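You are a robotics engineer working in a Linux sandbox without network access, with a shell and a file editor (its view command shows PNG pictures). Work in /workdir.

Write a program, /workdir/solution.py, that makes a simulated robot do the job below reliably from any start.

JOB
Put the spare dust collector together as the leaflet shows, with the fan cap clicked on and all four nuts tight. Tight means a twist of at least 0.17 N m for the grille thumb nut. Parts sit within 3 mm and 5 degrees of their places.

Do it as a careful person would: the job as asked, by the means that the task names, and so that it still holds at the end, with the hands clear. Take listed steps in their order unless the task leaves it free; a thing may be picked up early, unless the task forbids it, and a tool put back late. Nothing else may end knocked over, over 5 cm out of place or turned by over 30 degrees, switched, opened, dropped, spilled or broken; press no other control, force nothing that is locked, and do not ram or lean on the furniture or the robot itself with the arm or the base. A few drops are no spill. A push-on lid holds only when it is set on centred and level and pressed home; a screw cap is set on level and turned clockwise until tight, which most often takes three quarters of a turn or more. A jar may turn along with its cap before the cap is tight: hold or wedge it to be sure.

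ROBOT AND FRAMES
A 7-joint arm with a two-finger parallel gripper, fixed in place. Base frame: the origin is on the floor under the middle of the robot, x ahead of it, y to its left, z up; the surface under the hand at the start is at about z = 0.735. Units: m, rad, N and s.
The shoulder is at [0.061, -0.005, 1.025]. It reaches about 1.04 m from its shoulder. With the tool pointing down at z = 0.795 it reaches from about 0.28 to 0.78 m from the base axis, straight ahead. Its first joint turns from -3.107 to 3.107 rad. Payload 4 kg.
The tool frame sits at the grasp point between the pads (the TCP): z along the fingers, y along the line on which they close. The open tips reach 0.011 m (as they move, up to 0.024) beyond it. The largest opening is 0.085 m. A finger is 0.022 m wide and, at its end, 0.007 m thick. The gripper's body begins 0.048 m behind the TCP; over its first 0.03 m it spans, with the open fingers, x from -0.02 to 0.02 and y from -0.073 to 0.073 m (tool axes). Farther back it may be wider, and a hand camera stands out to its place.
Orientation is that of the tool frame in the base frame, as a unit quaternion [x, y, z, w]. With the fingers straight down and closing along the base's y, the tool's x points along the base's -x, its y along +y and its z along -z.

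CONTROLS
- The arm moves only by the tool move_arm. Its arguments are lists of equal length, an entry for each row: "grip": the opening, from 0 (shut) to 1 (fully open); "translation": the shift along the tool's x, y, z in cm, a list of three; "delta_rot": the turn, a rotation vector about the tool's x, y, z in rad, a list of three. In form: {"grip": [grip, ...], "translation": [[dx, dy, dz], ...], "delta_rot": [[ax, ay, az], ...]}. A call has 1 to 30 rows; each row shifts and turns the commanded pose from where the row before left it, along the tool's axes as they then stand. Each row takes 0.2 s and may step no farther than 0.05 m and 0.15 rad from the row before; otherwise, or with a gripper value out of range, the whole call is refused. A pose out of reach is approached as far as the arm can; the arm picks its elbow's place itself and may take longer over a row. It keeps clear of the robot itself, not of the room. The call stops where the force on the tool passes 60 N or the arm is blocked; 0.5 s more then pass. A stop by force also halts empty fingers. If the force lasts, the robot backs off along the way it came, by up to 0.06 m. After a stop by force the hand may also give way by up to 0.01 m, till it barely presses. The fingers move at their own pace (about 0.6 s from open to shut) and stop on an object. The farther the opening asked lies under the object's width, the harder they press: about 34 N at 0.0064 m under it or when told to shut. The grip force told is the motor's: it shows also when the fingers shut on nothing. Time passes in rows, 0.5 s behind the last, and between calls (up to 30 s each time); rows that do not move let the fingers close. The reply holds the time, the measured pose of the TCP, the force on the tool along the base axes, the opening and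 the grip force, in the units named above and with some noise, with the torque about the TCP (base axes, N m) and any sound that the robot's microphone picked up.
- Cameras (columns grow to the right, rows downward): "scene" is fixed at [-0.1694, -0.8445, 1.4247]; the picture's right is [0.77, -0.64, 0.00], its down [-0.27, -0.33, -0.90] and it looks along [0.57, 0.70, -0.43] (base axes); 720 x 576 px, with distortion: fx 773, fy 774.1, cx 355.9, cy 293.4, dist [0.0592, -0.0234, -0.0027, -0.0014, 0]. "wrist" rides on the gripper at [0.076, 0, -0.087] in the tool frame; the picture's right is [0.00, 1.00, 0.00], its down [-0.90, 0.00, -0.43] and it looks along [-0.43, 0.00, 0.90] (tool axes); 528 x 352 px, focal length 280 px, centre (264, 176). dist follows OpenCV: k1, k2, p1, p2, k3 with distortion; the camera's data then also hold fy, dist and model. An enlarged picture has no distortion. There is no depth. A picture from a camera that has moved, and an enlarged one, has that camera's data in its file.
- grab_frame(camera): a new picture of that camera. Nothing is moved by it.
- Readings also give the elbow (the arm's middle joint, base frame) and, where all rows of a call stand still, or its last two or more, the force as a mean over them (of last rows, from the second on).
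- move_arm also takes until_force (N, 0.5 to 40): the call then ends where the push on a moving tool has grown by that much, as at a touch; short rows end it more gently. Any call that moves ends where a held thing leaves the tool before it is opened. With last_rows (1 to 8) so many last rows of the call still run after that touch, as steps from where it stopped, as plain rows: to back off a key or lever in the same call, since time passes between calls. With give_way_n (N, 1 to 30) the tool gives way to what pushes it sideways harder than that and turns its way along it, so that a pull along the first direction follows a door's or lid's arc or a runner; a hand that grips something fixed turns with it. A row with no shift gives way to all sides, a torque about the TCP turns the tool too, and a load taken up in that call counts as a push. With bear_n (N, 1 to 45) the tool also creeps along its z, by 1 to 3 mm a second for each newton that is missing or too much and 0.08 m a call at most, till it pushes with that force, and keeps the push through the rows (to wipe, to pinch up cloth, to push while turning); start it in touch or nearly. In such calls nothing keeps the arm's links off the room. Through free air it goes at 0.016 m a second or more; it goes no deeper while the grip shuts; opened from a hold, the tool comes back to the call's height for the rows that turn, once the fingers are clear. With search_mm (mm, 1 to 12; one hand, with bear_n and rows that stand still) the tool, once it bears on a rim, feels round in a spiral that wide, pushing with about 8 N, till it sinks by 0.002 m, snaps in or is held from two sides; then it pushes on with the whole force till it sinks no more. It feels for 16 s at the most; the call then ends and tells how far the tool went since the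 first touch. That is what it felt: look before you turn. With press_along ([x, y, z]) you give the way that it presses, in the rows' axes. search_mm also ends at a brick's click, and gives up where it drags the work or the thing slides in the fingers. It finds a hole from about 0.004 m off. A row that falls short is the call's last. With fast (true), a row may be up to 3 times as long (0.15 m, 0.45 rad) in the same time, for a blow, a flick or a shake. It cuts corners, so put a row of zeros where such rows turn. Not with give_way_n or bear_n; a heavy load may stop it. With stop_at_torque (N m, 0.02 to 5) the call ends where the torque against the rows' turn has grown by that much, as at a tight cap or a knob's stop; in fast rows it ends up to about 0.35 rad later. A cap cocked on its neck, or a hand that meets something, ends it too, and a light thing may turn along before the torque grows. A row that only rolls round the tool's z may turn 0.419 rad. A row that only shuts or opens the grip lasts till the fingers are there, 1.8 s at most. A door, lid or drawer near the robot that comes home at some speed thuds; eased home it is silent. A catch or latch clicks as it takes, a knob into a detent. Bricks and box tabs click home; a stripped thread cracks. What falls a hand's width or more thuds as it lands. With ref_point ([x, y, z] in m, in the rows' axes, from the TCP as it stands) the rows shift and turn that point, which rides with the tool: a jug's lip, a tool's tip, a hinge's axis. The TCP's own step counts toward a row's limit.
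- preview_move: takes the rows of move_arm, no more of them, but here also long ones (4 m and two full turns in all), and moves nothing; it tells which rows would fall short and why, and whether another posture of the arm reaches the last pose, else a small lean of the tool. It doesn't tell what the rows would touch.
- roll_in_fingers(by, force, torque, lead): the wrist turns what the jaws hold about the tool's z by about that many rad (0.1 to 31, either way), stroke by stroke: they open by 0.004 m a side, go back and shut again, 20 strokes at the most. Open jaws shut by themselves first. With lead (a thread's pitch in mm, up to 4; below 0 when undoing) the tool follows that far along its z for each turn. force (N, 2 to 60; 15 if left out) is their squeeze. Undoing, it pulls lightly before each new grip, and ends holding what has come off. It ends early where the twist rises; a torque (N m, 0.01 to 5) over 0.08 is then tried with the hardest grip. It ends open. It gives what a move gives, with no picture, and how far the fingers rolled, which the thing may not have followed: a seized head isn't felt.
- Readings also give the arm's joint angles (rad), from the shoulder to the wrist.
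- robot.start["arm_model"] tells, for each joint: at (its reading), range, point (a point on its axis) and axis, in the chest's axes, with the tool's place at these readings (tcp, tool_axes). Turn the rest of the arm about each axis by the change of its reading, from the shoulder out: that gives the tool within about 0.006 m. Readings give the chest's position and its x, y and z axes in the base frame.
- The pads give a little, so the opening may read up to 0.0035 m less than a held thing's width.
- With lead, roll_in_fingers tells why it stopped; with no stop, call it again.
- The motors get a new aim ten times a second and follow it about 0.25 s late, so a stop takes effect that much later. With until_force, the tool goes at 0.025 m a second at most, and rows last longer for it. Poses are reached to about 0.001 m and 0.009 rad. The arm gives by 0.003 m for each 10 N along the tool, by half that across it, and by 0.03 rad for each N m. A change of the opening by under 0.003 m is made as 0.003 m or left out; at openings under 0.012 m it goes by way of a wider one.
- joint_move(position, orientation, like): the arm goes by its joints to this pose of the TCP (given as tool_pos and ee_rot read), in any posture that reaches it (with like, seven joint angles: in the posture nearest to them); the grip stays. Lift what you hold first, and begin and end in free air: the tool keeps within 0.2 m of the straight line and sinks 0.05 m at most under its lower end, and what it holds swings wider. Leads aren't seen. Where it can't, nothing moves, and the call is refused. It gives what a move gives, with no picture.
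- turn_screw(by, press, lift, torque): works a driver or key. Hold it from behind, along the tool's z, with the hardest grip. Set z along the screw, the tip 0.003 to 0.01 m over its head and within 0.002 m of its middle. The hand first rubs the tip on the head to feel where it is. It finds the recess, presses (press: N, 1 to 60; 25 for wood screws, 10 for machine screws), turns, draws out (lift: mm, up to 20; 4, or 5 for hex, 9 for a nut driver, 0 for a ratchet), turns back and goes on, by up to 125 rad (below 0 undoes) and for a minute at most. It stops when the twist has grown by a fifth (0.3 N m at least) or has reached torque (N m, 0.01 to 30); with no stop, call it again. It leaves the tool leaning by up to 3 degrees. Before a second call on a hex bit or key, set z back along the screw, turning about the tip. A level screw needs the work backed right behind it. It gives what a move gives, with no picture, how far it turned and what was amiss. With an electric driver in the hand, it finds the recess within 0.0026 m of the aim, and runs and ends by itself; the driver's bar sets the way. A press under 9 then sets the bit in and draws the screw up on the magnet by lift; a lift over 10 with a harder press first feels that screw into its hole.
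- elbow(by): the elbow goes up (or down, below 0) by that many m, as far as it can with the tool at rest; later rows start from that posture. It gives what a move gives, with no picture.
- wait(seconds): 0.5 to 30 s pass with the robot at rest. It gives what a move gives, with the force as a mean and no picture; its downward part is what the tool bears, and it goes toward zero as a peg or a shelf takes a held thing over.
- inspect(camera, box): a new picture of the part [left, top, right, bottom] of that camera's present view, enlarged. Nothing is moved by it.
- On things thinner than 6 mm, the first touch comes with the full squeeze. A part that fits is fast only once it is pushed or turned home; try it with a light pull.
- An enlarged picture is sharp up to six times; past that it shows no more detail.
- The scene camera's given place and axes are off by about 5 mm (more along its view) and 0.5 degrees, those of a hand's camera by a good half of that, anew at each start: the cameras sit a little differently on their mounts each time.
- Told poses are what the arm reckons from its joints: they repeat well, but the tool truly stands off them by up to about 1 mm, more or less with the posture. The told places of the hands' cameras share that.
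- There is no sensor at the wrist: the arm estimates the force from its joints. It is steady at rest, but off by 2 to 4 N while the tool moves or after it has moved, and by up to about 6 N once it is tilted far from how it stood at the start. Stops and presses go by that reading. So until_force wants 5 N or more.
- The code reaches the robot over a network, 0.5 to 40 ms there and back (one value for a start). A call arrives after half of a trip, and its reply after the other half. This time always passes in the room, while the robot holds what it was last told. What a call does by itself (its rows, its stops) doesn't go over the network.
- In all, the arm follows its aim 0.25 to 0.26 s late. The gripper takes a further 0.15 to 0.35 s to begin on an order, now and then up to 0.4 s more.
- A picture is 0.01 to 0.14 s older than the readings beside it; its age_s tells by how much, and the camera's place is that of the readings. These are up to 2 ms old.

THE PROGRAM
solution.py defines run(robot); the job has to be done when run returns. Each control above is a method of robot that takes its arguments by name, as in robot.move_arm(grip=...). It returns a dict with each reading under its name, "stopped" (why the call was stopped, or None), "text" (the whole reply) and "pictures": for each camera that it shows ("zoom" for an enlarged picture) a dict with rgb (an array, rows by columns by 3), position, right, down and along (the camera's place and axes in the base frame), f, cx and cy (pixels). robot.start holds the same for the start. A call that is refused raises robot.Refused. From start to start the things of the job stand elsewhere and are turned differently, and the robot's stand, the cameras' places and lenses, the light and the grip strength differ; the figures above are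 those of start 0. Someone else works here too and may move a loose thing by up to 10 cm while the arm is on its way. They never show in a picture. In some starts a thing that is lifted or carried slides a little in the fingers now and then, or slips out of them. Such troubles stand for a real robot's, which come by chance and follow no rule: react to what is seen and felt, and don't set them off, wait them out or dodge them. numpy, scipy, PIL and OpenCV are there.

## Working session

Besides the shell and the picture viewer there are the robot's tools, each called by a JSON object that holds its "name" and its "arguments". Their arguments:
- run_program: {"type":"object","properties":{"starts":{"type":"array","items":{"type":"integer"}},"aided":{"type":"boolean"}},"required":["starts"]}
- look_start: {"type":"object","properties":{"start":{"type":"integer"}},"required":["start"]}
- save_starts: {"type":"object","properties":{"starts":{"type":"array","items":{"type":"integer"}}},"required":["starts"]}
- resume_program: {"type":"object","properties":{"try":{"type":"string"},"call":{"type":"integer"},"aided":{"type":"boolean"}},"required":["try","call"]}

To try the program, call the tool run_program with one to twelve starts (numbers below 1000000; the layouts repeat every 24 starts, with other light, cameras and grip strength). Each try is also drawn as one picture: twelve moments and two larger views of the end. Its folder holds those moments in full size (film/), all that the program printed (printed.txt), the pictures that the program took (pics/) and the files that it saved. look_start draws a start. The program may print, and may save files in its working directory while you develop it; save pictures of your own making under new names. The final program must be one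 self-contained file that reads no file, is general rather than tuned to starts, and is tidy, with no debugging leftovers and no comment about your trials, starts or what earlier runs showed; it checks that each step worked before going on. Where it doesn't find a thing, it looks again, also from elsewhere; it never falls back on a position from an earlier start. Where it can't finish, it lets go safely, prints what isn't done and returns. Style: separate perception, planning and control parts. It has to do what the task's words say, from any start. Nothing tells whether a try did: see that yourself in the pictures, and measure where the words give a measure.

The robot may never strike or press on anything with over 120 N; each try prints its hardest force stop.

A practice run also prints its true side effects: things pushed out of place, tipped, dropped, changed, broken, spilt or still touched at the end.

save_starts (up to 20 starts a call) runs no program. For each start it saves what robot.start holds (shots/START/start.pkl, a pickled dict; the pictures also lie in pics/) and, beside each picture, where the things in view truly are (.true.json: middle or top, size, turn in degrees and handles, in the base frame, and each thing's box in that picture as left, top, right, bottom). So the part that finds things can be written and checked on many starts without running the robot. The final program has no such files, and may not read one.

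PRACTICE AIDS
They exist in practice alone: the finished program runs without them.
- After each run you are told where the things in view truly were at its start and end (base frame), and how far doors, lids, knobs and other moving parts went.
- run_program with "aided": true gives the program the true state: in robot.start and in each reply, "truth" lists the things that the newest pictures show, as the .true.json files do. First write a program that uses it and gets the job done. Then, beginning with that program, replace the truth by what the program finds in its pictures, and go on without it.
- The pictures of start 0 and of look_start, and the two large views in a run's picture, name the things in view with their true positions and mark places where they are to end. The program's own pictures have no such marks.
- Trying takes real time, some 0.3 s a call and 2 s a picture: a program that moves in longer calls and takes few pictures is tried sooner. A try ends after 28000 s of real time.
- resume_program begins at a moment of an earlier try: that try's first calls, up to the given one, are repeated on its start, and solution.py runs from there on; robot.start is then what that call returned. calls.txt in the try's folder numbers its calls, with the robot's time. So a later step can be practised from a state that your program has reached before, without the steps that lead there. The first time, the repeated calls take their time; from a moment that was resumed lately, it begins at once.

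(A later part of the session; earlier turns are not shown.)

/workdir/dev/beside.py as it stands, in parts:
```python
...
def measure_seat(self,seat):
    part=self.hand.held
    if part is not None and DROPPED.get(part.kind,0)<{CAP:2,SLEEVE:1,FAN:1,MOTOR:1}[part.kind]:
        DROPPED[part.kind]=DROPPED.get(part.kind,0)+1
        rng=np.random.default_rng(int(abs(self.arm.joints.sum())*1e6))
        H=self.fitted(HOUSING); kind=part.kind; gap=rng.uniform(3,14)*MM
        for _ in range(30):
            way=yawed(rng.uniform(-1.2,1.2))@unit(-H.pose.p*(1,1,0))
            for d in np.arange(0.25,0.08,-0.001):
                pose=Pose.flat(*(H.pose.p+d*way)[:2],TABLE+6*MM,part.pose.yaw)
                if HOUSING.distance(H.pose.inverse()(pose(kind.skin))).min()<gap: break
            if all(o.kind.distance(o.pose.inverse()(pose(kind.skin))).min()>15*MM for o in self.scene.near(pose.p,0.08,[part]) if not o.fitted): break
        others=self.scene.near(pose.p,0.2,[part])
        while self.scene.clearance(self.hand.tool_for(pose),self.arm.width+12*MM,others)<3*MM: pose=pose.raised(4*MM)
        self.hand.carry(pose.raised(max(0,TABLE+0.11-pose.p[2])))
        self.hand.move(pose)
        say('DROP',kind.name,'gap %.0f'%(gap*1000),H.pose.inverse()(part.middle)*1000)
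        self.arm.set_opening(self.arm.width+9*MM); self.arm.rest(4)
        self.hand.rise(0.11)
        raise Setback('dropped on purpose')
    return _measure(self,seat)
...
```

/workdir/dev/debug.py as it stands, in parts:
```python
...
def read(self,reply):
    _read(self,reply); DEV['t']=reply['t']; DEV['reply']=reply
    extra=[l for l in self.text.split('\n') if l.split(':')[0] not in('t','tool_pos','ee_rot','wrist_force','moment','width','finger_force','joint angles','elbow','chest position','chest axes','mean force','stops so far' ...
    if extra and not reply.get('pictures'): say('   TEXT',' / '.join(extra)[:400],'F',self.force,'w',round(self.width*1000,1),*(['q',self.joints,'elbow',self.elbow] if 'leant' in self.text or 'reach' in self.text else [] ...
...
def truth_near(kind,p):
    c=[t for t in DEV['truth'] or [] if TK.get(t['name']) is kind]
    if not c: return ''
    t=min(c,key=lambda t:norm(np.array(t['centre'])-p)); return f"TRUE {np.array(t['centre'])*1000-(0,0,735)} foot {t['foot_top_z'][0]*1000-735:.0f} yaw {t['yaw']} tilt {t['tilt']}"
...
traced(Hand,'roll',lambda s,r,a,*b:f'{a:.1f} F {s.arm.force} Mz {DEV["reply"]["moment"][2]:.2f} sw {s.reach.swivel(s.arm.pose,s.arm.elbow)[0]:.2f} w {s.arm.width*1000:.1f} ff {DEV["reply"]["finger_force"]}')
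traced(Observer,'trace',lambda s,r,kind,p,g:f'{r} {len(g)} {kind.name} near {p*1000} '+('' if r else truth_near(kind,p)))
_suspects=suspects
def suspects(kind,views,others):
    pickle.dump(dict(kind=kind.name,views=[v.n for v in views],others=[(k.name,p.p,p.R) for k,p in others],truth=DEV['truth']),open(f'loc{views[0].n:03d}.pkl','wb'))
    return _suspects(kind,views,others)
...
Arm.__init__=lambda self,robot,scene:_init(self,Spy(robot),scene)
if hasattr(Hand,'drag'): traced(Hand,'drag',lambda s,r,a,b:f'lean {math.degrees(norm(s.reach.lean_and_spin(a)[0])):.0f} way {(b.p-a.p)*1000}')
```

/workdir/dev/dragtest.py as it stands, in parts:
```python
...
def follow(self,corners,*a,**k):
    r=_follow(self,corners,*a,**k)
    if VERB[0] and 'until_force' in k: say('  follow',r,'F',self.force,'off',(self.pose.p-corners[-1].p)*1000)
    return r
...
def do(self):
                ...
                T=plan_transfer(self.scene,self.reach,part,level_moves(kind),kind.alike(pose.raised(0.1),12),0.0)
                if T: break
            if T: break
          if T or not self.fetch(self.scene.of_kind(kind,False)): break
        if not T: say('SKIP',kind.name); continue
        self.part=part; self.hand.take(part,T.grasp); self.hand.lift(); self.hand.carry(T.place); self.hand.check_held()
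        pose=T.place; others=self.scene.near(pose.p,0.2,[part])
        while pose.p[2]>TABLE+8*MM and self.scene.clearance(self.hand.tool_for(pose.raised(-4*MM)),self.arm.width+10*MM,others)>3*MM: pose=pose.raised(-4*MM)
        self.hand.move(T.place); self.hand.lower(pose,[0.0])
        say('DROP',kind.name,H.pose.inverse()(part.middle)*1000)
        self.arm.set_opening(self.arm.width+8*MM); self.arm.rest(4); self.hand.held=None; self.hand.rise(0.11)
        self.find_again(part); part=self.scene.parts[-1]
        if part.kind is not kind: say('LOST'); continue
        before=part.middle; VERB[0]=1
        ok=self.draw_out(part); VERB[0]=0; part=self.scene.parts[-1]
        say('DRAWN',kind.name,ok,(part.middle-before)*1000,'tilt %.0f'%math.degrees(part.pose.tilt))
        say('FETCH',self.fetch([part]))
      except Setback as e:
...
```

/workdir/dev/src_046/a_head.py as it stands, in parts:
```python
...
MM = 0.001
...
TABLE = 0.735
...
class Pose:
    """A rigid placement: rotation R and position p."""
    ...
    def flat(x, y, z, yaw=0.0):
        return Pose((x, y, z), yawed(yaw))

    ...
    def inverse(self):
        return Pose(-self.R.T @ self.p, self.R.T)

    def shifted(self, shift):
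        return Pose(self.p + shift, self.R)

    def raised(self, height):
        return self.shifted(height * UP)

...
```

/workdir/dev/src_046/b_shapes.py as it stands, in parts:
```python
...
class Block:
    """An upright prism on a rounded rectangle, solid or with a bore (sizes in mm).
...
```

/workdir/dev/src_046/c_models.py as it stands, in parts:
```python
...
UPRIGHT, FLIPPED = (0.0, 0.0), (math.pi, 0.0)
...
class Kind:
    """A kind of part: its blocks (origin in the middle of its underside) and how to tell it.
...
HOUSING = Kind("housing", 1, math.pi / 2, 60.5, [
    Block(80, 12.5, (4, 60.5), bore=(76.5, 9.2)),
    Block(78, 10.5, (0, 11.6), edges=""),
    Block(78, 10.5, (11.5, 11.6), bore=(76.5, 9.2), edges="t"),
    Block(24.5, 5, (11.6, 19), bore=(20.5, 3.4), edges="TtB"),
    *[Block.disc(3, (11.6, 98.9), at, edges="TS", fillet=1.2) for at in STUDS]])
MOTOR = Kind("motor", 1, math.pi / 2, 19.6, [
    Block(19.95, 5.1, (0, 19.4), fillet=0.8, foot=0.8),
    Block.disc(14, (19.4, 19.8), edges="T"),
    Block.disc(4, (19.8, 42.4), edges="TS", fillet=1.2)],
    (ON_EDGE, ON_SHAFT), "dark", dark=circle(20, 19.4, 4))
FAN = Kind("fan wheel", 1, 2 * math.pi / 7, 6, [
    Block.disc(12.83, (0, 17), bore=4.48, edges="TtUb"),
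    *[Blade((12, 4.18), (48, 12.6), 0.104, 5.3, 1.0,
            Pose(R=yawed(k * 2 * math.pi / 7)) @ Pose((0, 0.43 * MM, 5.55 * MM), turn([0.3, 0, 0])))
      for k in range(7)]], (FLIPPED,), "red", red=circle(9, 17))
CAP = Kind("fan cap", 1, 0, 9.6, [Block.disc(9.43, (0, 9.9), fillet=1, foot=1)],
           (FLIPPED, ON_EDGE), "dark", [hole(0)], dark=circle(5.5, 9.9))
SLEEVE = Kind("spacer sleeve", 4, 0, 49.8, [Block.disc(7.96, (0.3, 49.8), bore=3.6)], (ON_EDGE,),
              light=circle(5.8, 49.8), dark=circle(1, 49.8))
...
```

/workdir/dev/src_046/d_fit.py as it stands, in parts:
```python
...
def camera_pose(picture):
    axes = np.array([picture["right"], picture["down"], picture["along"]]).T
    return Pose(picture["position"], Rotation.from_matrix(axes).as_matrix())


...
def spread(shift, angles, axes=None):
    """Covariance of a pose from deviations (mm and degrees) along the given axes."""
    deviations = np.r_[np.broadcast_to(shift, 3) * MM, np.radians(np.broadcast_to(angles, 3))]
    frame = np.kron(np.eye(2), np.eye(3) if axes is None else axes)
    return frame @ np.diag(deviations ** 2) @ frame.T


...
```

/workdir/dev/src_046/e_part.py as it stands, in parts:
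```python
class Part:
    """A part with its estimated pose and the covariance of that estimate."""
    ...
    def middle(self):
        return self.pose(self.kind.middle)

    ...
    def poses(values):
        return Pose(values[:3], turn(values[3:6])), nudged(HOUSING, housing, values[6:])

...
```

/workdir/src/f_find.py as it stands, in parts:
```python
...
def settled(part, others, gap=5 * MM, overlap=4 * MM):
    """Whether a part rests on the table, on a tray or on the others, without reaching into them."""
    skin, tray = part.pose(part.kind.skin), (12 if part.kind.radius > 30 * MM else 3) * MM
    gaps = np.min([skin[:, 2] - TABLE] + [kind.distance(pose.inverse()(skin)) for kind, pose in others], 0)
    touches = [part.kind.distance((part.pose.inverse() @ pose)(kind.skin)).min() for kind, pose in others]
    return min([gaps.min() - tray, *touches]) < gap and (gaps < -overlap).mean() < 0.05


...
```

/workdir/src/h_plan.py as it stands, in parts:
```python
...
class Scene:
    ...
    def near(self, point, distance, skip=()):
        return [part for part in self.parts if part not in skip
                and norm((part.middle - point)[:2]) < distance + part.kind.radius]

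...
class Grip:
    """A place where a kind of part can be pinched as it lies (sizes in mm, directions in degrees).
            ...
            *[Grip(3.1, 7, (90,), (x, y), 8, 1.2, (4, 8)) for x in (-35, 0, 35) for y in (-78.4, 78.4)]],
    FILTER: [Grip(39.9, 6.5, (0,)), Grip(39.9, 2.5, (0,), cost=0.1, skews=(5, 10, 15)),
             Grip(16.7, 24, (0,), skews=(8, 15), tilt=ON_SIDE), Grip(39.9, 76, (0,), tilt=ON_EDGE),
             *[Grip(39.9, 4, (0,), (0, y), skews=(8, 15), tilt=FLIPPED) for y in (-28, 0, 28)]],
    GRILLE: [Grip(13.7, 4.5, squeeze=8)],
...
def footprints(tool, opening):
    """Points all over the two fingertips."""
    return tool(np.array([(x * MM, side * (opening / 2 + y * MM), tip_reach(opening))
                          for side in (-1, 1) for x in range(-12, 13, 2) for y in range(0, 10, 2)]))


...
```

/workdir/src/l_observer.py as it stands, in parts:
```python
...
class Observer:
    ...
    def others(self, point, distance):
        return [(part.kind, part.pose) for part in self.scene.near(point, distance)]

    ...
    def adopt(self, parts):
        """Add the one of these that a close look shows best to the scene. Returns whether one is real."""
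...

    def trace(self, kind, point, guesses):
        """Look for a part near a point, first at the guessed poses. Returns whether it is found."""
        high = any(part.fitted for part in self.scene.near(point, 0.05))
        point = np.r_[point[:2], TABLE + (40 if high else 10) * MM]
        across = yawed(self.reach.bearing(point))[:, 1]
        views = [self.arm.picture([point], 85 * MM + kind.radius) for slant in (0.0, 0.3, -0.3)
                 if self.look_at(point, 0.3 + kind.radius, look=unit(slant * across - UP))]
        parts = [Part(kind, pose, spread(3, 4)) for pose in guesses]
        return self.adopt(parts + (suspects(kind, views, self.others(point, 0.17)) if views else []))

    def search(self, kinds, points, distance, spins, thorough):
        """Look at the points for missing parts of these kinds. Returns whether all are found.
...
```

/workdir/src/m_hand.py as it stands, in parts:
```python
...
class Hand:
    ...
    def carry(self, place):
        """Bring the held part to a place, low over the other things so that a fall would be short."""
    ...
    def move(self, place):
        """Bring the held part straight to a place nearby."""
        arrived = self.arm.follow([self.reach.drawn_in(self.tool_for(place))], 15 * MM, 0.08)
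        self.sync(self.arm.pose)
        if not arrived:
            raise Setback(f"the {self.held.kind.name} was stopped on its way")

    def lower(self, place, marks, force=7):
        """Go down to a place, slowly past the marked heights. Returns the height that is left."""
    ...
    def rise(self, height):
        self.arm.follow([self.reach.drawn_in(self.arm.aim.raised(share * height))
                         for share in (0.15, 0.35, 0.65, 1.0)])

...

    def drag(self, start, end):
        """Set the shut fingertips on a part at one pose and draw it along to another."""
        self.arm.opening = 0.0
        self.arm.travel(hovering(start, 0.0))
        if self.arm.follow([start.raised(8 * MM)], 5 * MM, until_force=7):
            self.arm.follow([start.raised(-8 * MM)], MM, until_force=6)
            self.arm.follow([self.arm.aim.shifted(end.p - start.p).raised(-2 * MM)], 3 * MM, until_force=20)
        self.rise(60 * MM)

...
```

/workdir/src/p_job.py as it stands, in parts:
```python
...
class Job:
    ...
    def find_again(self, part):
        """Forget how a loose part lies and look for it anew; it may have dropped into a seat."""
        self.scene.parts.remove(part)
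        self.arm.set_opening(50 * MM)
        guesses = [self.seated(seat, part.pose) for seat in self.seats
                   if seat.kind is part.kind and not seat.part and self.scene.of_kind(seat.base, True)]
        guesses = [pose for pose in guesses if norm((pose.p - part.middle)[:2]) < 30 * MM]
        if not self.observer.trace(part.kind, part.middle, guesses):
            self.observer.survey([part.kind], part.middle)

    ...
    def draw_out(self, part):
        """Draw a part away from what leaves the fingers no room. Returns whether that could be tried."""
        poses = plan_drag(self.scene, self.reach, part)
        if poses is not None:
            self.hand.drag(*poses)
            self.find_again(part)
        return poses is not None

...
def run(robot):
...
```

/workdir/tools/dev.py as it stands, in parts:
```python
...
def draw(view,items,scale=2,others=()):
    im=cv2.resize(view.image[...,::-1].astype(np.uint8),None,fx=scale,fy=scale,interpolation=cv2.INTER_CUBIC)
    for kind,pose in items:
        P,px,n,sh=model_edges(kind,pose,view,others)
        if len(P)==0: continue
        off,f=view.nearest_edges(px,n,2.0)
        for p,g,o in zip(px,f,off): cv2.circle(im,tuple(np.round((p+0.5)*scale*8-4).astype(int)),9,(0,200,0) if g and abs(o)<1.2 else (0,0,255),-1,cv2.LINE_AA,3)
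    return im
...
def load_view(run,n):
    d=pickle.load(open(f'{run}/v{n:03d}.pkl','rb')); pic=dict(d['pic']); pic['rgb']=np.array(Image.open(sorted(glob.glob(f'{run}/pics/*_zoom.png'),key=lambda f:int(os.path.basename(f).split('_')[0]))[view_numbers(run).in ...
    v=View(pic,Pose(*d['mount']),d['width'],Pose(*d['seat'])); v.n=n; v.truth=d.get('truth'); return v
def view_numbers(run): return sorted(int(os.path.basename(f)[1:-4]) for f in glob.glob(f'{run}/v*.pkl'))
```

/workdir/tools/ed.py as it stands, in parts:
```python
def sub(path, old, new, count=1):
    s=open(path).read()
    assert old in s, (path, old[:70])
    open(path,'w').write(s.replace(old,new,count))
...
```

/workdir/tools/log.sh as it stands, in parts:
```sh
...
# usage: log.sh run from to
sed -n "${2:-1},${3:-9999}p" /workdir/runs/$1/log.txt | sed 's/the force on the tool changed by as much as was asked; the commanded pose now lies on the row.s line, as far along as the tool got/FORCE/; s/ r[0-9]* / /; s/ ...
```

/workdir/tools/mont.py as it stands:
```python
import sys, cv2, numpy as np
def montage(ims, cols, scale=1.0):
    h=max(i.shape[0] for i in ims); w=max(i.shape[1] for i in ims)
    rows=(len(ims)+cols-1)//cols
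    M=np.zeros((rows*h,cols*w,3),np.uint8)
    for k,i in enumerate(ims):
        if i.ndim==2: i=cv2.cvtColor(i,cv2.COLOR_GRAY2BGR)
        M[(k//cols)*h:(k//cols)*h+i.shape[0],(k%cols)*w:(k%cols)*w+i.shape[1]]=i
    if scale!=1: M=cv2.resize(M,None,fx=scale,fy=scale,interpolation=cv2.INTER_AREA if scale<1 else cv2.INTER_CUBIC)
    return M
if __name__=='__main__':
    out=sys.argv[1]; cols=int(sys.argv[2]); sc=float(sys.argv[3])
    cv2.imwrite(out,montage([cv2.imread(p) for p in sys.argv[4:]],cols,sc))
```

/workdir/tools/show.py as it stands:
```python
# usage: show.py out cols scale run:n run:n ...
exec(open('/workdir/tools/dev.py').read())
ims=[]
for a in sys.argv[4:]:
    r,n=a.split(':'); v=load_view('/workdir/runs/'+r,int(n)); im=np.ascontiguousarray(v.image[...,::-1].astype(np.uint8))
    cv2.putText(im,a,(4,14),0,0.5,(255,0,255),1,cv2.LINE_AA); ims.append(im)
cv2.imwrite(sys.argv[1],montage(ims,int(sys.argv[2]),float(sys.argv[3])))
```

```bash
cd /workdir && cp dev/final_045.py solution.py; for s in 217 221 226 230; do echo == $s; grep -E "DROP|DRAWN|FETCH|  follow| drag |HARNESS|CRASH|SKIP|LOST|its limit" runs/047_start$s/log.txt | sed 's/ t[0-9]* r[0-9]* / /; s/  */ /g; s/\(\.[0-9]\)[0-9]/\1/g' | cut -c1-130; done
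```

```text
== 217
#61 DROP fan cap [27.0 93.2 65.6]
#78 DRAWN fan cap False [0. 0. 0.] tilt 180
#104 FETCH True
#116 DROP thumb nut [89.3 85.7 67.5 ]
#134 follow True F [-0.7 0.4 -0.1] off [0.2 0.0 0.1]
#135 follow False F [-0.6 0.2 1. ] off [0.4 0.2 7.2]
#136 follow True F [ 1.6 -0.1 4.5] off [1.6 0.0 1.9 ]
#137 drag lean 0 way [-29.7 4.2 0. ]
#150 DRAWN thumb nut True [-27.9 4.0 0.2] tilt 0
#164 FETCH True
#204 DROP fan cap [93.3 -1.2 66.1]
#221 DRAWN fan cap False [0. 0. 0.] tilt 0
#235 FETCH True
#247 DROP filter [103.1 -18.0 63.9]
#265 follow True F [-0.2 0.5 2.1] off [ 0.0 1.0 -1.2]
#266 follow False F [0. 0.6 1.9] off [0.0 0.5 6.6]
#267 follow True F [ 1.2 -1.9 3.9] off [ 0.6 -0.4 1.8 ]
#268 drag lean 0 way [-22.1 20.2 0. ]
#281 DRAWN filter True [-18.7 17.1 0.1] tilt 0
#287 TEXT stopped in row 1: the force on the tool passed its limit at 60 N (the readings are from after the stop); the commanded p
#289 HARNESS SETBACK the fingers do not close on the filter
#357 DROP wrist rest [-32.9 98.9 68.9]
#376 follow True F [1.2 0.2 1.4] off [ 0.2 -0.0 -0.4]
#377 follow False F [ 0.9 -0.5 1.3] off [0.6 0.3 5.3]
#378 follow True F [0.2 3.6 4.9] off [1.1 0. 1.8 ]
#379 drag lean 0 way [-19.6 -22.7 0. ]
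#392 DRAWN wrist rest True [-11.1 -8.5 -0.1] tilt 1
#392 FETCH False
#405 DROP spacer sleeve [29.4 91. 53.3]
#424 follow True F [ 0. -0.3 0.6] off [ 0.5 0.1 -0.6]
#425 follow False F [-0.5 1.2 1.1] off [ 0.0 -0.3 6.8]
#426 follow True F [-0.1 -0.3 4.8] off [ 0.3 -0.3 1.5 ]
#427 drag lean 0 way [-25.4 -15.9 0. ]
#440 DRAWN spacer sleeve True [-18.8 -15.2 -16.4] tilt 90
#440 FETCH False
== 221
#63 DROP fan cap [-92.9 -40.8 65.5]
#81 follow True F [-0.6 0.2 -0.5] off [-0.0 -0.2 0.2]
#82 follow False F [ 0.5 0. -0.9] off [0.1 0.4 7.0]
#83 follow True F [ 3.4 -1.1 1.4] off [ 1.1 -0.1 2. ]
#84 drag lean 0 way [-29.7 4.2 0. ]
#97 DRAWN fan cap True [-30.6 3.9 -0.1] tilt 180
#123 FETCH True
#136 DROP thumb nut [-96.1 -42.4 67.9]
#154 follow True F [-0.4 -2.1 0.2] off [-0.0 0.2 0.2]
#155 follow False F [-1.3 -2.2 0. ] off [0.7 0.4 6.8]
#156 follow True F [ 3.1 -4.4 2.9] off [ 0.8 -0.2 2. ]
#157 drag lean 0 way [-28.2 10.0 0. ]
#170 DRAWN thumb nut True [-29.3 9.8 0. ] tilt 0
#185 FETCH True
#195 HARNESS SETBACK the fan cap was stopped on its way
#222 DROP filter [ 8.9 -103.7 72.6]
#240 follow True F [ 2.7 0.1 -0.3] off [-0.2 -0.0 -0.4]
#241 follow False F [ 1. -0.4 -0.5] off [ 0.3 -0.1 5.7]
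#242 follow True F [3.1 1.3 3. ] off [-0.6 0.6 2. ]
#243 drag lean 0 way [ -9.2 -28.5 0. ]
#257 DRAWN filter True [ -7.5 -23.8 -0.0] tilt 0
#272 FETCH True
#299 DROP wrist rest [-57.7 -99.1 92.8 ]
#318 follow True F [ 1.4 -0.9 -1.3] off [-0.3 -0.2 -0.2]
#319 follow False F [ 0.7 -1.4 0.2] off [ 0.2 -0.3 5.0]
#320 follow True F [ 2. -0.2 1.3] off [0.9 1.9 2.2 ]
#321 drag lean 0 way [-14.7 -26.1 0. ]
#334 DRAWN wrist rest True [-13.4 -23.9 0.1] tilt 1
#348 FETCH True
#361 DROP spacer sleeve [-90.7 -16.8 53.2]
#379 follow True F [-1.4 -0.1 0.2] off [ 0.2 -0.3 0.0]
#380 follow False F [-1.2 -1.9 -0.1] off [1.0 0.0 7.4]
#381 follow True F [ 2.5 -0.9 2.2] off [ 0.2 -0.5 2.1 ]
#382 drag lean 0 way [-28.2 10.0 0. ]
#395 DRAWN spacer sleeve True [-22.3 8.4 -0.2] tilt 90
#422 FETCH True
== 226
#112 SKIP fan cap
#126 DROP thumb nut [ -4.3 -95.8 67.3]
#144 follow True F [0.1 0.3 0.8] off [ 0.0 0.3 -0.6]
#145 follow False F [-0.5 0.5 -0.9] off [-0.0 0.0 6.9]
#146 follow True F [-0.4 0.5 5.1] off [0.9 0.0 2. ]
#147 drag lean 0 way [-29.9 -1.7 0. ]
#160 DRAWN thumb nut True [-31.1 -1.7 0.0] tilt 0
#174 FETCH True
#174 SKIP fan cap
#186 DROP filter [-103.4 -94.3 24.2]
#205 follow True F [-0.6 -1.6 0.1] off [ 0.2 0.0 -0.9]
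#206 follow False F [-1.9 1.1 0.4] off [0.8 0.1 6.6]
#207 follow True F [ 0.7 -0.8 3.5] off [ 0.6 -0.2 2. ]
#208 drag lean 0 way [-22.1 20.2 0. ]
#221 DRAWN filter True [-22.0 20.1 0.0] tilt 0
#235 FETCH True
#263 DROP wrist rest [-99.8 -32.6 67.2]
#282 follow True F [-1.3 2.2 1.3] off [ 0.1 0.0 -0.7]
#283 follow False F [-1.5 -1. 0.9] off [ 0.1 -0.0 5.5]
#284 follow True F [-0.4 0. 3.2] off [ 1.0 -0.0 1.9 ]
#285 drag lean 0 way [-22.1 20.2 0. ]
#298 DRAWN wrist rest True [-19.8 19.7 0.0] tilt 2
#312 FETCH True
#325 DROP spacer sleeve [-11.8 -91.5 52.4]
#344 follow True F [-1.9 0.4 1.1] off [-0.2 -0.4 -0.7]
#345 follow False F [-1.4 -0.5 -0.3] off [0.3 0.0 7.6]
#346 follow True F [ 0. -0.4 0. ] off [-0.0 -0.4 -0.3 ]
#347 drag lean 0 way [-19.6 -22.7 0. ]
#361 DRAWN spacer sleeve True [-4.1 -5.5 -0.3] tilt 90
#387 FETCH True
== 230
#60 DROP fan cap [93.5 48.0 64.6]
#79 follow True F [-0.3 0.7 1.1] off [-0.6 0.0 0.0]
#80 follow False F [0.3 1.2 1.6] off [-0.4 -0.0 6.7]
#81 follow True F [3.3 0.7 4.4] off [1.0 0.0 2. ]
#82 drag lean 0 way [-29.6 -4.7 0. ]
#95 DRAWN fan cap True [-31.2 -4.8 -0.0] tilt 0
#109 FETCH True
#122 DROP thumb nut [64.7 95.4 92.2]
#140 follow True F [0. 0.2 0.5] off [ 0.0 -0.3 0.5]
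#141 follow False F [0.4 0.3 1.8] off [ 0.0 -0.3 6.4]
#142 follow True F [-1.9 3.2 4.8] off [-0.3 1.0 1.9 ]
#143 drag lean 0 way [ 21.2 -21.1 0. ]
#156 DRAWN thumb nut True [ 19.2 -18. 0.2] tilt 0
#171 FETCH True
#183 DROP fan cap [92.7 28.1 65.0]
#201 follow True F [ 0. -0.1 1.2] off [-0.0 -0.0 -0.8]
#202 follow False F [-1. 1.1 1.6] off [0.4 0.0 7.0]
#203 follow True F [2.5 1.1 4. ] off [1.3 0.5 1.9 ]
#204 drag lean 0 way [-29.6 -4.7 0. ]
#217 DRAWN fan cap True [-29.9 -4.2 0.2] tilt 0
#231 FETCH True
#244 DROP filter [103. -75.4 68.6]
#263 follow True F [0.5 2. 1.1] off [-0.8 0.9 -0.9]
#264 follow False F [ 0.1 -0.8 1. ] off [-0.2 1.2 6.0]
#265 follow True F [ 2.6 -1.4 3.9] off [ 1.0 -0.2 1.9 ]
#266 drag lean 0 way [-28.2 10.0 0. ]
#279 DRAWN filter True [-24.2 8.5 -0.0] tilt 0
#293 FETCH True
#319 DROP wrist rest [ 98.8 -62.9 93.3 ]
#339 follow True F [-0.2 -0.5 -0.4] off [-0.6 -0.1 0.0]
#340 follow False F [-0.4 -0.5 0.8] off [-0.3 0.1 5.0]
#341 follow True F [2.5 1.2 3.6] off [ 0.8 -0.0 1.9 ]
#342 drag lean 0 way [-29.6 -4.7 0. ]
#355 DRAWN wrist rest True [-29.5 -5.0 -0.0] tilt 3
#370 FETCH True
#383 DROP spacer sleeve [91.5 17.9 49.5 ]
#401 follow True F [0.1 0. 0.7] off [-0.7 -0.2 0.4]
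#402 follow False F [ 0.3 0.9 -0.3] off [ 0.1 -0.3 7.4]
#403 follow True F [ 1. 0.1 -0.6] off [-0.0 -0.4 -0.4 ]
#404 drag lean 0 way [-29.6 -4.7 0. ]
#418 DRAWN spacer sleeve True [-11.9 -4.1 -0.1] tilt 90
#418 FETCH False
```

```bash
cd /workdir && export OMP_NUM_THREADS=1 OPENBLAS_NUM_THREADS=1; grep -E "^#2(8[0-9]|9[0-9]) |^#3[0-5][0-9] .*(take|examine|SETB)" runs/047_start217/log.txt | sed 's/ t[0-9]* r[0-9]* / /; s/  */ /g' | cut -c1-260; sed -n 284,289p runs/047_start217/calls.txt | cut -c1-250; ls runs/047_start217/m28*; python3 tools/show.py view/a.png 2 1 047_start217:283 047_start217:286 2>&1 | tail -1
```

```text
#281 examine 1.02 filter mid [472.42 234.37 8.72] y136 t0 TRUE [473. 234. 8.] foot 0 yaw 135.0 tilt 0
#281 trace True 0 filter near [491.16 217.23 743.55] 
#281 DRAWN filter True [-18.74 17.14 0.16] tilt 0
#283 match v283 filter: sup 0.99 share 0.80 d [-0.22 -0.02 -0.19] [-0.06 -0.02 -0.02] surprise 0.1 [472.2 234.4 0.1 y135.6 t0.1]
#286 match v286 filter: sup 0.93 share 1.00 d [0.23 0.13 0.22] [ 0.03 -0.03 0.04] surprise 1.0 [472.4 234.5 0.4 y135.7 t0.2]
#287 TEXT stopped in row 1: the force on the tool passed its limit at 60 N (the readings are from after the stop); the commanded pose is now the measured one F [-0.79 -0.4 3.08] w 29.5
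#289 let_go lean 15
#289 take SETBACK the fingers do not close on the filter
#289 fetch SETBACK the fingers do not close on the filter
#289 HARNESS SETBACK the fingers do not close on the filter
#289 put_back 
#304 examine 0.94 filter mid [488.54 218.04 9.02] y-44 t0 TRUE [489. 218. 8.] foot 0 yaw 136.0 tilt 0
#337 take wrist rest from tilt 1 pitch 37 skew -5 at [0. 0.] cost 1.77 w 30.4 ff 18.3 in-hand offset [ 0.18 0. -2.02] [-0. 0.27 -0. ] q [ 0.21 1.45 -0.36 0.35 -0.29 1.19 1.38]
#351 take wrist rest from tilt 1 pitch 0 skew 0 at [0. 0.] cost 0.00 w 30.0 ff 17.4 in-hand offset [ 0.24 0. -0.26] [-0. 0.18 -0. ] q [ 0.99 0.81 -0.17 1.66 0.19 0.68 0.84]
284 581.8 s move_arm
285 585.2 s move_arm
286 585.2 s inspect
287 587.0 s move_arm
288 587.8 s move_arm
289 589.1 s move_arm
runs/047_start217/m283_filter.jpg
runs/047_start217/m283_filter.pkl
runs/047_start217/m286_filter.jpg
runs/047_start217/m286_filter.pkl
```

```bash
cd /workdir && export OMP_NUM_THREADS=1 OPENBLAS_NUM_THREADS=1; python3 - <<'E'
exec(open('/workdir/tools/dev.py').read())
v=load_view('runs/047_start217',286)
H=Pose.flat(0.555,0.133,TABLE,math.radians(137)); F=Pose.flat(0.4724,0.2345,TABLE,math.radians(135.7))
t=H.inverse()@v.tool; print(t.p*1000,t.R, (H.inverse()@F).p*1000)
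w=pickle.load(open('runs/047_start217/v286.pkl','rb'))['width']; print(w, footprints(v.tool,w)[:,2].min()-TABLE, footprints(v.tool,0.04)[:,2].min()-TABLE)
print((F.inverse()@v.tool).p*1000,(F.inverse()@v.tool).R)
E
```

```text
[133.3  -18.03  32.06] [[-0.02 -0.97 -0.26]
 [-1.    0.02  0.  ]
 [ 0.    0.26 -0.97]] [129.63 -17.9    0.  ]
0.0607 0.004132246738138279 0.003170796118918462
[ 3.67 -0.04 32.06] [[ 0.   -0.97 -0.26]
 [-1.   -0.   -0.01]
 [ 0.    0.26 -0.97]]
```

View /workdir/view/a.png

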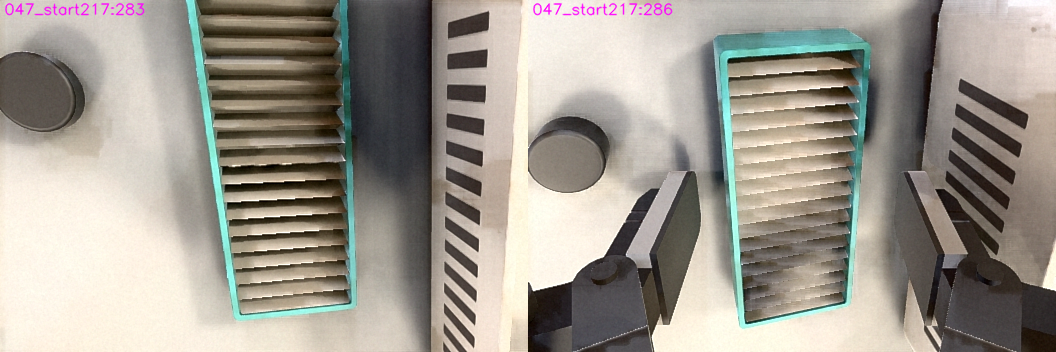

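```bash
cd /workdir && grep -h " take filter from" runs/0[34]*/log.txt | sed 's/.*from tilt \([0-9]*\) pitch \([-0-9]*\) skew \([-0-9]*\).*/\1 \3/' | awk '{t=($1<20)?"up":($1>160?"flip":"side"); s=$2<0?-$2:$2; c[t" "s]++} END{for(k in c) print k, c[k]}' | sort; grep -h "do not close" runs/0[34]*/log.txt | grep " take " | sed 's/.*SETBACK//' | sort | uniq -c; grep -l "take filter from.*skew -\?15" runs/0[34]*/log.txt; grep -l "its limit" runs/0[34]*/log.txt
```

```text
flip 0 1
side 0 13
up 0 239
up 15 1
      3  the fingers do not close on the fan cap
      8  the fingers do not close on the fan wheel
      1  the fingers do not close on the filter
runs/047_start221/log.txt
runs/046_start218/log.txt
runs/047_start217/log.txt
```

```bash
cd /workdir && python3 - <<'E'
exec(open('tools/ed.py').read())
sub('src/h_plan.py','Grip(39.9, 2.5, (0,), cost=0.1, skews=(5, 10, 15))','Grip(39.9, 2.5, (0,), cost=0.1, skews=(5, 10))')
sub('src/h_plan.py','(0, y), skews=(8, 15), tilt=FLIPPED) for y in (-28','(0, y), skews=(5, 10), tilt=FLIPPED) for y in (-28')
sub('src/m_hand.py','''            self.arm.follow([self.arm.aim.shifted(end.p - start.p).raised(-2 * MM)], 3 * MM, until_force=20)
''','''            pressing = self.arm.aim.raised(-2 * MM)
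            self.arm.follow([pressing, pressing.shifted(end.p - start.p)], 3 * MM, until_force=20)
''')
sub('dev/beside.py','        self.hand.move(pose)\n','        self.hand.lower(pose,[0.0])\n')
sub('dev/beside.py','{CAP:2,SLEEVE:1,FAN:1,MOTOR:1}','{CAP:2,SLEEVE:0,FAN:0,MOTOR:0}')
sub('dev/beside.py','[:4]','[:3]')
E
grep -E "examine|trace|SETBACK" runs/046_start219/log.txt | sed -n 8,22p | sed 's/ t[0-9]* r[0-9]* / /; s/  */ /g' | cut -c1-160; ls runs/046_start219/loc*; cat tools/t_sus.py
```

```text
#123 trace True 0 motor near [531.94 51.36 762.16] 
#158 install SETBACK dropped on purpose
#175 examine 0.98 fan wheel mid [468.31 158.33 7.83] y94 t0 TRUE [467. 159. 8.] foot 0 yaw -162.0 tilt 0
#175 trace True 0 fan wheel near [469. 159.67 748.94] 
#210 install SETBACK dropped on purpose
#227 examine 0.82 fan cap mid [557.64 206.06 5.4 ] y6 t3 TRUE [558. 206. 5.] foot 0 yaw -2.0 tilt 0
#227 trace True 0 fan cap near [556.69 213.2 801.39] 
#227 install SETBACK the fan cap cannot be taken
#238 examine 0.00 fan cap mid [549.2 72.2 17.8] y106 t97 TRUE [558. 206. 5.] foot 0 yaw -2.0 tilt 0
#244 examine 0.43 fan cap mid [430.57 312.6 25.79] y-23 t91 TRUE [558. 206. 5.] foot 0 yaw -2.0 tilt 0
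#251 examine 0.29 fan cap mid [566.1 49.94 53.37] y-72 t88 TRUE [558. 206. 5.] foot 0 yaw -2.0 tilt 0
#258 examine -0.23 fan cap mid [441.66 330.59 11.35] y-111 t63 TRUE [558. 206. 5.] foot 0 yaw -2.0 tilt 0
#258 trace False 0 fan cap near [557.64 206.06 740.4 ] TRUE [558. 206. 5.] foot 0 yaw -2.0 tilt 0
#286 examine 0.00 fan cap mid [ 639.62 -295.79 10.38] y179 t88 TRUE [558. 206. 5.] foot 0 yaw -2.0 tilt 0
#429 examine 0.42 fan cap mid [ 487.96 -161.31 14.1 ] y89 t90 TRUE [558. 206. 5.] foot 0 yaw -2.0 tilt 0
runs/046_start219/loc055.pkl
runs/046_start219/loc113.pkl
runs/046_start219/loc165.pkl
runs/046_start219/loc217.pkl
runs/046_start219/loc232.pkl
# recall of suspects() on saved views; usage: t_sus.py [patch.py] files/dirs
exec(open('/workdir/tools/dev.py').read())
cv2.setNumThreads(1)
KN={k.name:k for k in KINDS}
args=sys.argv[1:]
if args[0].endswith('.py'): exec(open(args.pop(0)).read())
def case(f):
    run=os.path.dirname(f); d=pickle.load(open(f,'rb')); kind=KN[d['kind']]
    if not d['truth'] or not os.path.isdir(run+'/pics') or kind.wide: return None
    try: views=[load_view(run,n) for n in d['views']]
    except Exception: return None
    others=[(KN[k],Pose(p,R)) for k,p,R in d['others']]
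    ref=ground_point(views[0],views[0].size/2,TABLE)
    c=[t for t in d['truth'] if TK.get(t['name']) is kind and all(norm(np.array(t['centre'])-o(k.middle))>0.012 for k,o in others if k is kind) and views[0].shows(np.array([t['centre']]))[0]]
    if not c: return None
    t=min(c,key=lambda t:norm(np.array(t['centre'])-ref))
    t0=time.time(); ps=suspects(kind,views,others); dt=time.time()-t0
    def terr(p):
        a=math.degrees(p.pose.tilt); return min(abs(a-t['tilt']),abs(180-a-t['tilt']) if kind is not MOTOR else 999)
    ok=[k for k,p in enumerate(ps) if norm(p.middle-t['centre'])<(0.008 if kind is FAN else 0.005) and terr(p)<10]
    inh=any(k is HOUSING and np.abs(o.inverse()(t['centre'])[:2]).max()<0.08 for k,o in others)
    return bool(ok),f'{run[5:]} {d["views"][0]} {kind.name[-6:]} {"IN" if inh else ""} tilt {t["tilt"]} z {t["centre"][2]*1000-735:.0f} {dt:.0f}s n {len(ps)} rank {ok[:1]}'+('' if ok else ' <<< '+' '.join(f'{np.round((p.middle-t["centre"])*1000).astype(int)}t{math.degrees(p.pose.tilt):.0f}' for p in ps[:2])),dt,inh
if __name__=='__main__':
    from multiprocessing import Pool
    fs=[f for a in args for f in (sorted(glob.glob(a+'/loc*.pkl')) if os.path.isdir(a) else [a])]
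    with Pool(2) as P: rs=[r for r in P.imap(case,fs) if r]
    for ok,s,dt,inh in rs:
        if not ok or 'rank [0]' not in s or os.environ.get('ALL'): print(s)
    print(sum(r[0] for r in rs),'/',len(rs),'mean %.1fs max %.1fs'%(np.mean([r[2] for r in rs]),max(r[2] for r in rs)))
```

```bash
cd /workdir && export OMP_NUM_THREADS=1 OPENBLAS_NUM_THREADS=1; python3 - <<'E'
import pickle,subprocess
a=[]
for n in (217,232): a+=[f'046_start219:{v}' for v in pickle.load(open(f'runs/046_start219/loc{n}.pkl','rb'))['views']]
subprocess.run(['python3','tools/show.py','view/a.png','3','0.8',*a])
E
```

```text
(no output)
```

View /workdir/view/a.png

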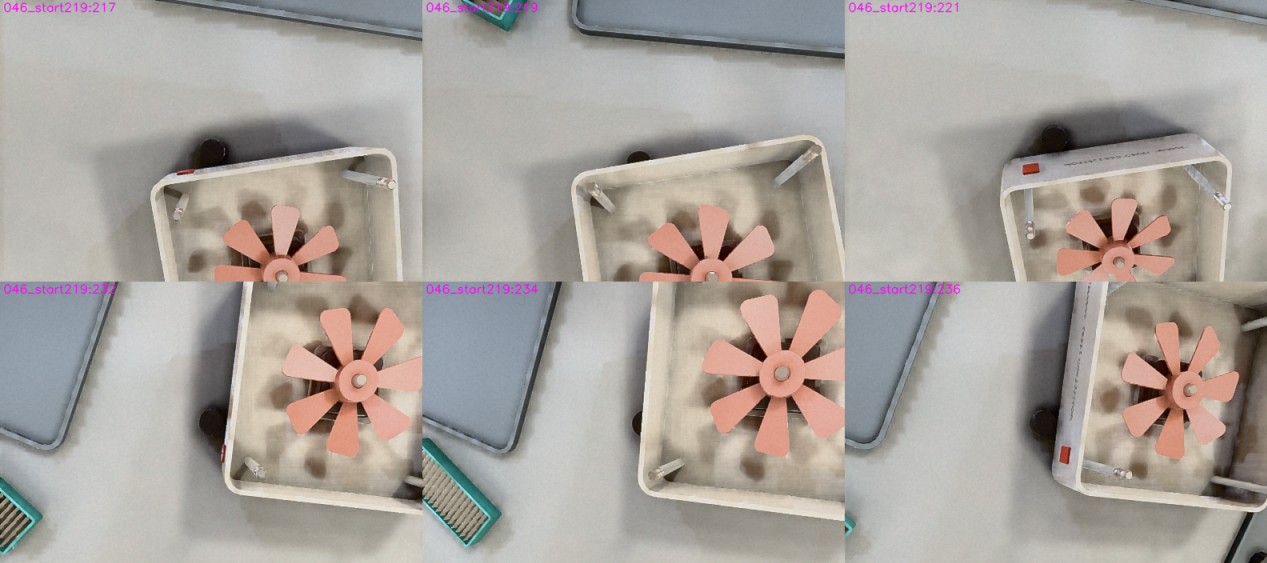

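```bash
cd /workdir && grep -n -A8 "^HOUSING" src/c_models.py; python3 - <<'E'
exec(open('tools/ed.py').read())
sub('src/l_observer.py','''    def trace(self, kind, point, guesses):
        """Look for a part near a point, first at the guessed poses. Returns whether it is found."""
        high = any(part.fitted for part in self.scene.near(point, 0.05))
        point = np.r_[point[:2], TABLE + (40 if high else 10) * MM]
''','''    def trace(self, lost, guesses):
        """Look for a part at the guessed poses and about where it last was. Returns whether it is found."""
        kind, high = lost.kind, any(part.fitted for part in self.scene.near(lost.middle, 0.05))
        point = np.r_[lost.middle[:2], TABLE + (40 if high else 10) * MM]
''')
sub('src/l_observer.py','''        parts = [Part(kind, pose, spread(3, 4)) for pose in guesses]
        return self.adopt(parts + (suspects(kind, views, self.others(point, 0.17)) if views else []))
''','''        others = self.others(point, 0.17)
        return self.adopt([Part(kind, pose, spread(3, 4)) for pose in guesses]
                          + (suspects(kind, views, others) if views else [])
                          + ([lost] if settled(lost, others) else []))
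''')
sub('src/p_job.py','self.observer.trace(part.kind, part.middle, guesses)','self.observer.trace(part, guesses)')
sub('src/p_job.py','''            self.hand.drag(*poses)
''','''            self.hand.drag(part, *poses)
''')
sub('src/m_hand.py','''    def drag(self, start, end):''','''    def drag(self, part, start, end):''')
sub('src/m_hand.py','''3 * MM, until_force=20)
        self.rise(60 * MM)''','''3 * MM, until_force=20)
            part.carry(end @ start.inverse())
        self.rise(60 * MM)''')
sub('dev/debug.py',"lambda s,r,kind,p,g:f'{r} {len(g)} {kind.name} near {p*1000} '+('' if r else truth_near(kind,p))","lambda s,r,l,g:f'{r} {len(g)} {l.kind.name} near {l.middle*1000} '+('' if r else truth_near(l.kind,l.middle))")
E
tools/build.sh dev/debug.py dev/beside.py; awk 'length>110' src/[a-y]_*.py
```

```text
91:HOUSING = Kind("housing", 1, math.pi / 2, 60.5, [
92-    Block(80, 12.5, (4, 60.5), bore=(76.5, 9.2)),
93-    Block(78, 10.5, (0, 11.6), edges=""),
94-    Block(78, 10.5, (11.5, 11.6), bore=(76.5, 9.2), edges="t"),
95-    Block(24.5, 5, (11.6, 19), bore=(20.5, 3.4), edges="TtB"),
96-    *[Block.disc(3, (11.6, 98.9), at, edges="TS", fillet=1.2) for at in STUDS]])
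97-
98-MOTOR = Kind("motor", 1, math.pi / 2, 19.6, [
99-    Block(19.95, 5.1, (0, 19.4), fillet=0.8, foot=0.8),
2589 solution.py
```

```bash
cd /workdir && export OMP_NUM_THREADS=1 OPENBLAS_NUM_THREADS=1; sed -n 8,40p src/b_shapes.py; python3 - <<'E'
exec(open('/workdir/tools/dev.py').read())
import re
SW=Kind("sw",1,0,42,[Block((7.5, 2), 0.5, (24, 42), (56, -82))])
ims=[]
for run in ('runs/046_start219','runs/046_start217'):
    L=open(run+'/log.txt').read(); m=re.search(r'#(\d+) \S+ \S+ find_housing \[(\S+) (\S+) (\S+) y(\S+)',L); H=Pose.flat(float(m[2])*MM,float(m[3])*MM,TABLE,math.radians(float(m[5])))
    c=[]
    for n in view_numbers(run):
        if n<=int(m[1]) or n>330: continue
        d=pickle.load(open(f'{run}/v{n:03d}.pkl','rb')); pic=d['pic']; cam=camera_pose(pic)@Pose(*d['mount']); P=H((0.056,-0.084,0.033)); l=cam.inverse()(P); px=np.array([pic['cx'],pic['cy']])+pic['f']*l[:2]/l[2]
        if 40<px[0]<490 and 40<px[1]<310 and H.inverse()(cam.p)[1]<-0.085: c.append((pic['f']/l[2],n,px))
    for s,n,px in sorted(c,key=lambda x:-x[0])[:4]:
        v=load_view(run,n); k=int(9000/s)+1; im=draw(v,[(SW,H)],k); x,y=(px*k).astype(int); ims.append(cv2.copyMakeBorder(im,150,150,150,150,0)[y:y+300,x:x+300].copy())
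cv2.imwrite('view/a.png',montage(ims,4,1))
E
```

```text
class Block:
    """An upright prism on a rounded rectangle, solid or with a bore (sizes in mm).

    `edges` names the edges that show in pictures: T top, t top of the bore, B bottom, U bottom
    from below only, b bottom of the bore, S upright outline. `fillet` rounds the top edge and
    `foot` the bottom edge.
    """

    def __init__(self, half, radius, heights, at=(0, 0), bore=None, edges="TtBbS", fillet=0.0,
                 foot=0.0, lobes=None, place=None):
        self.half = np.broadcast_to(np.array(half, float), 2) * MM
        self.radius = radius * MM
        self.low, self.high = heights[0] * MM, heights[1] * MM
        self.bore = None if bore is None else (
            np.broadcast_to(np.array(bore[0], float), 2) * MM, bore[1] * MM)
        self.edges, self.fillet, self.foot, self.lobes = edges, fillet * MM, foot * MM, lobes
        self.place = place or Pose((at[0] * MM, at[1] * MM, 0.0))

    @staticmethod
    def disc(radius, heights, at=(0, 0), bore=None, **options):
        return Block(radius, radius, heights, at, bore and (bore, bore), **options)

    @staticmethod
    def outline(half, radius, step):
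        """Points and outward normals round a rounded rectangle."""
        points, normals = [], []
        for k, sign in enumerate(CORNERS):
            centre = (half - radius) * sign
            count = int(round(radius * math.pi / 2 / step + 0.25))
            if half.max() - radius < 1e-5:
                count = max(count, 5)
```

View /workdir/view/a.png

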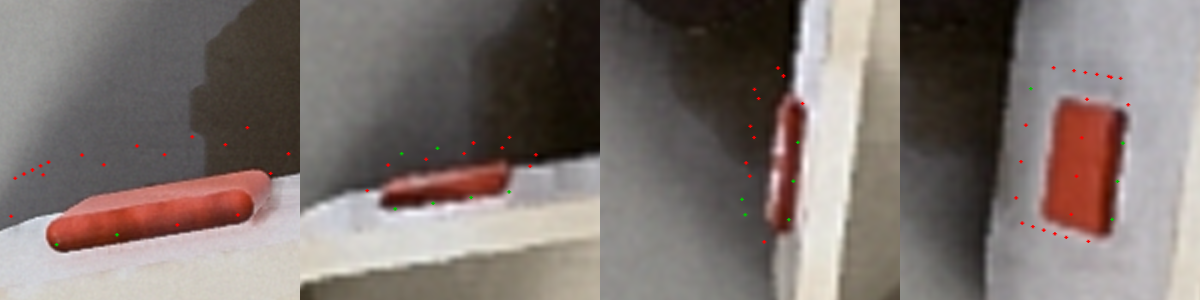

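```bash
cd /workdir && python3 - <<'E'
exec(open('tools/ed.py').read())
sub('src/c_models.py','''    Block(24.5, 5, (11.6, 19), bore=(20.5, 3.4), edges="TtB"),
''','''    Block(24.5, 5, (11.6, 19), bore=(20.5, 3.4), edges="TtB"),
    Block((7.5, 1), 0.5, (25, 42), (56, -81), edges=""),  # the switch
''')
sub('dev/debug.py',"lambda s,r,a,b:f'lean","lambda s,r,p,a,b:f'lean")
E
tools/build.sh dev/debug.py dev/beside.py; python3 -c "
exec(open('tools/dev.py').read()); print(HOUSING.radius,HOUSING.half,HOUSING.height)"
```

```text
2590 solution.py
0.1077468316888303 [0.08 0.08] 0.0989
```

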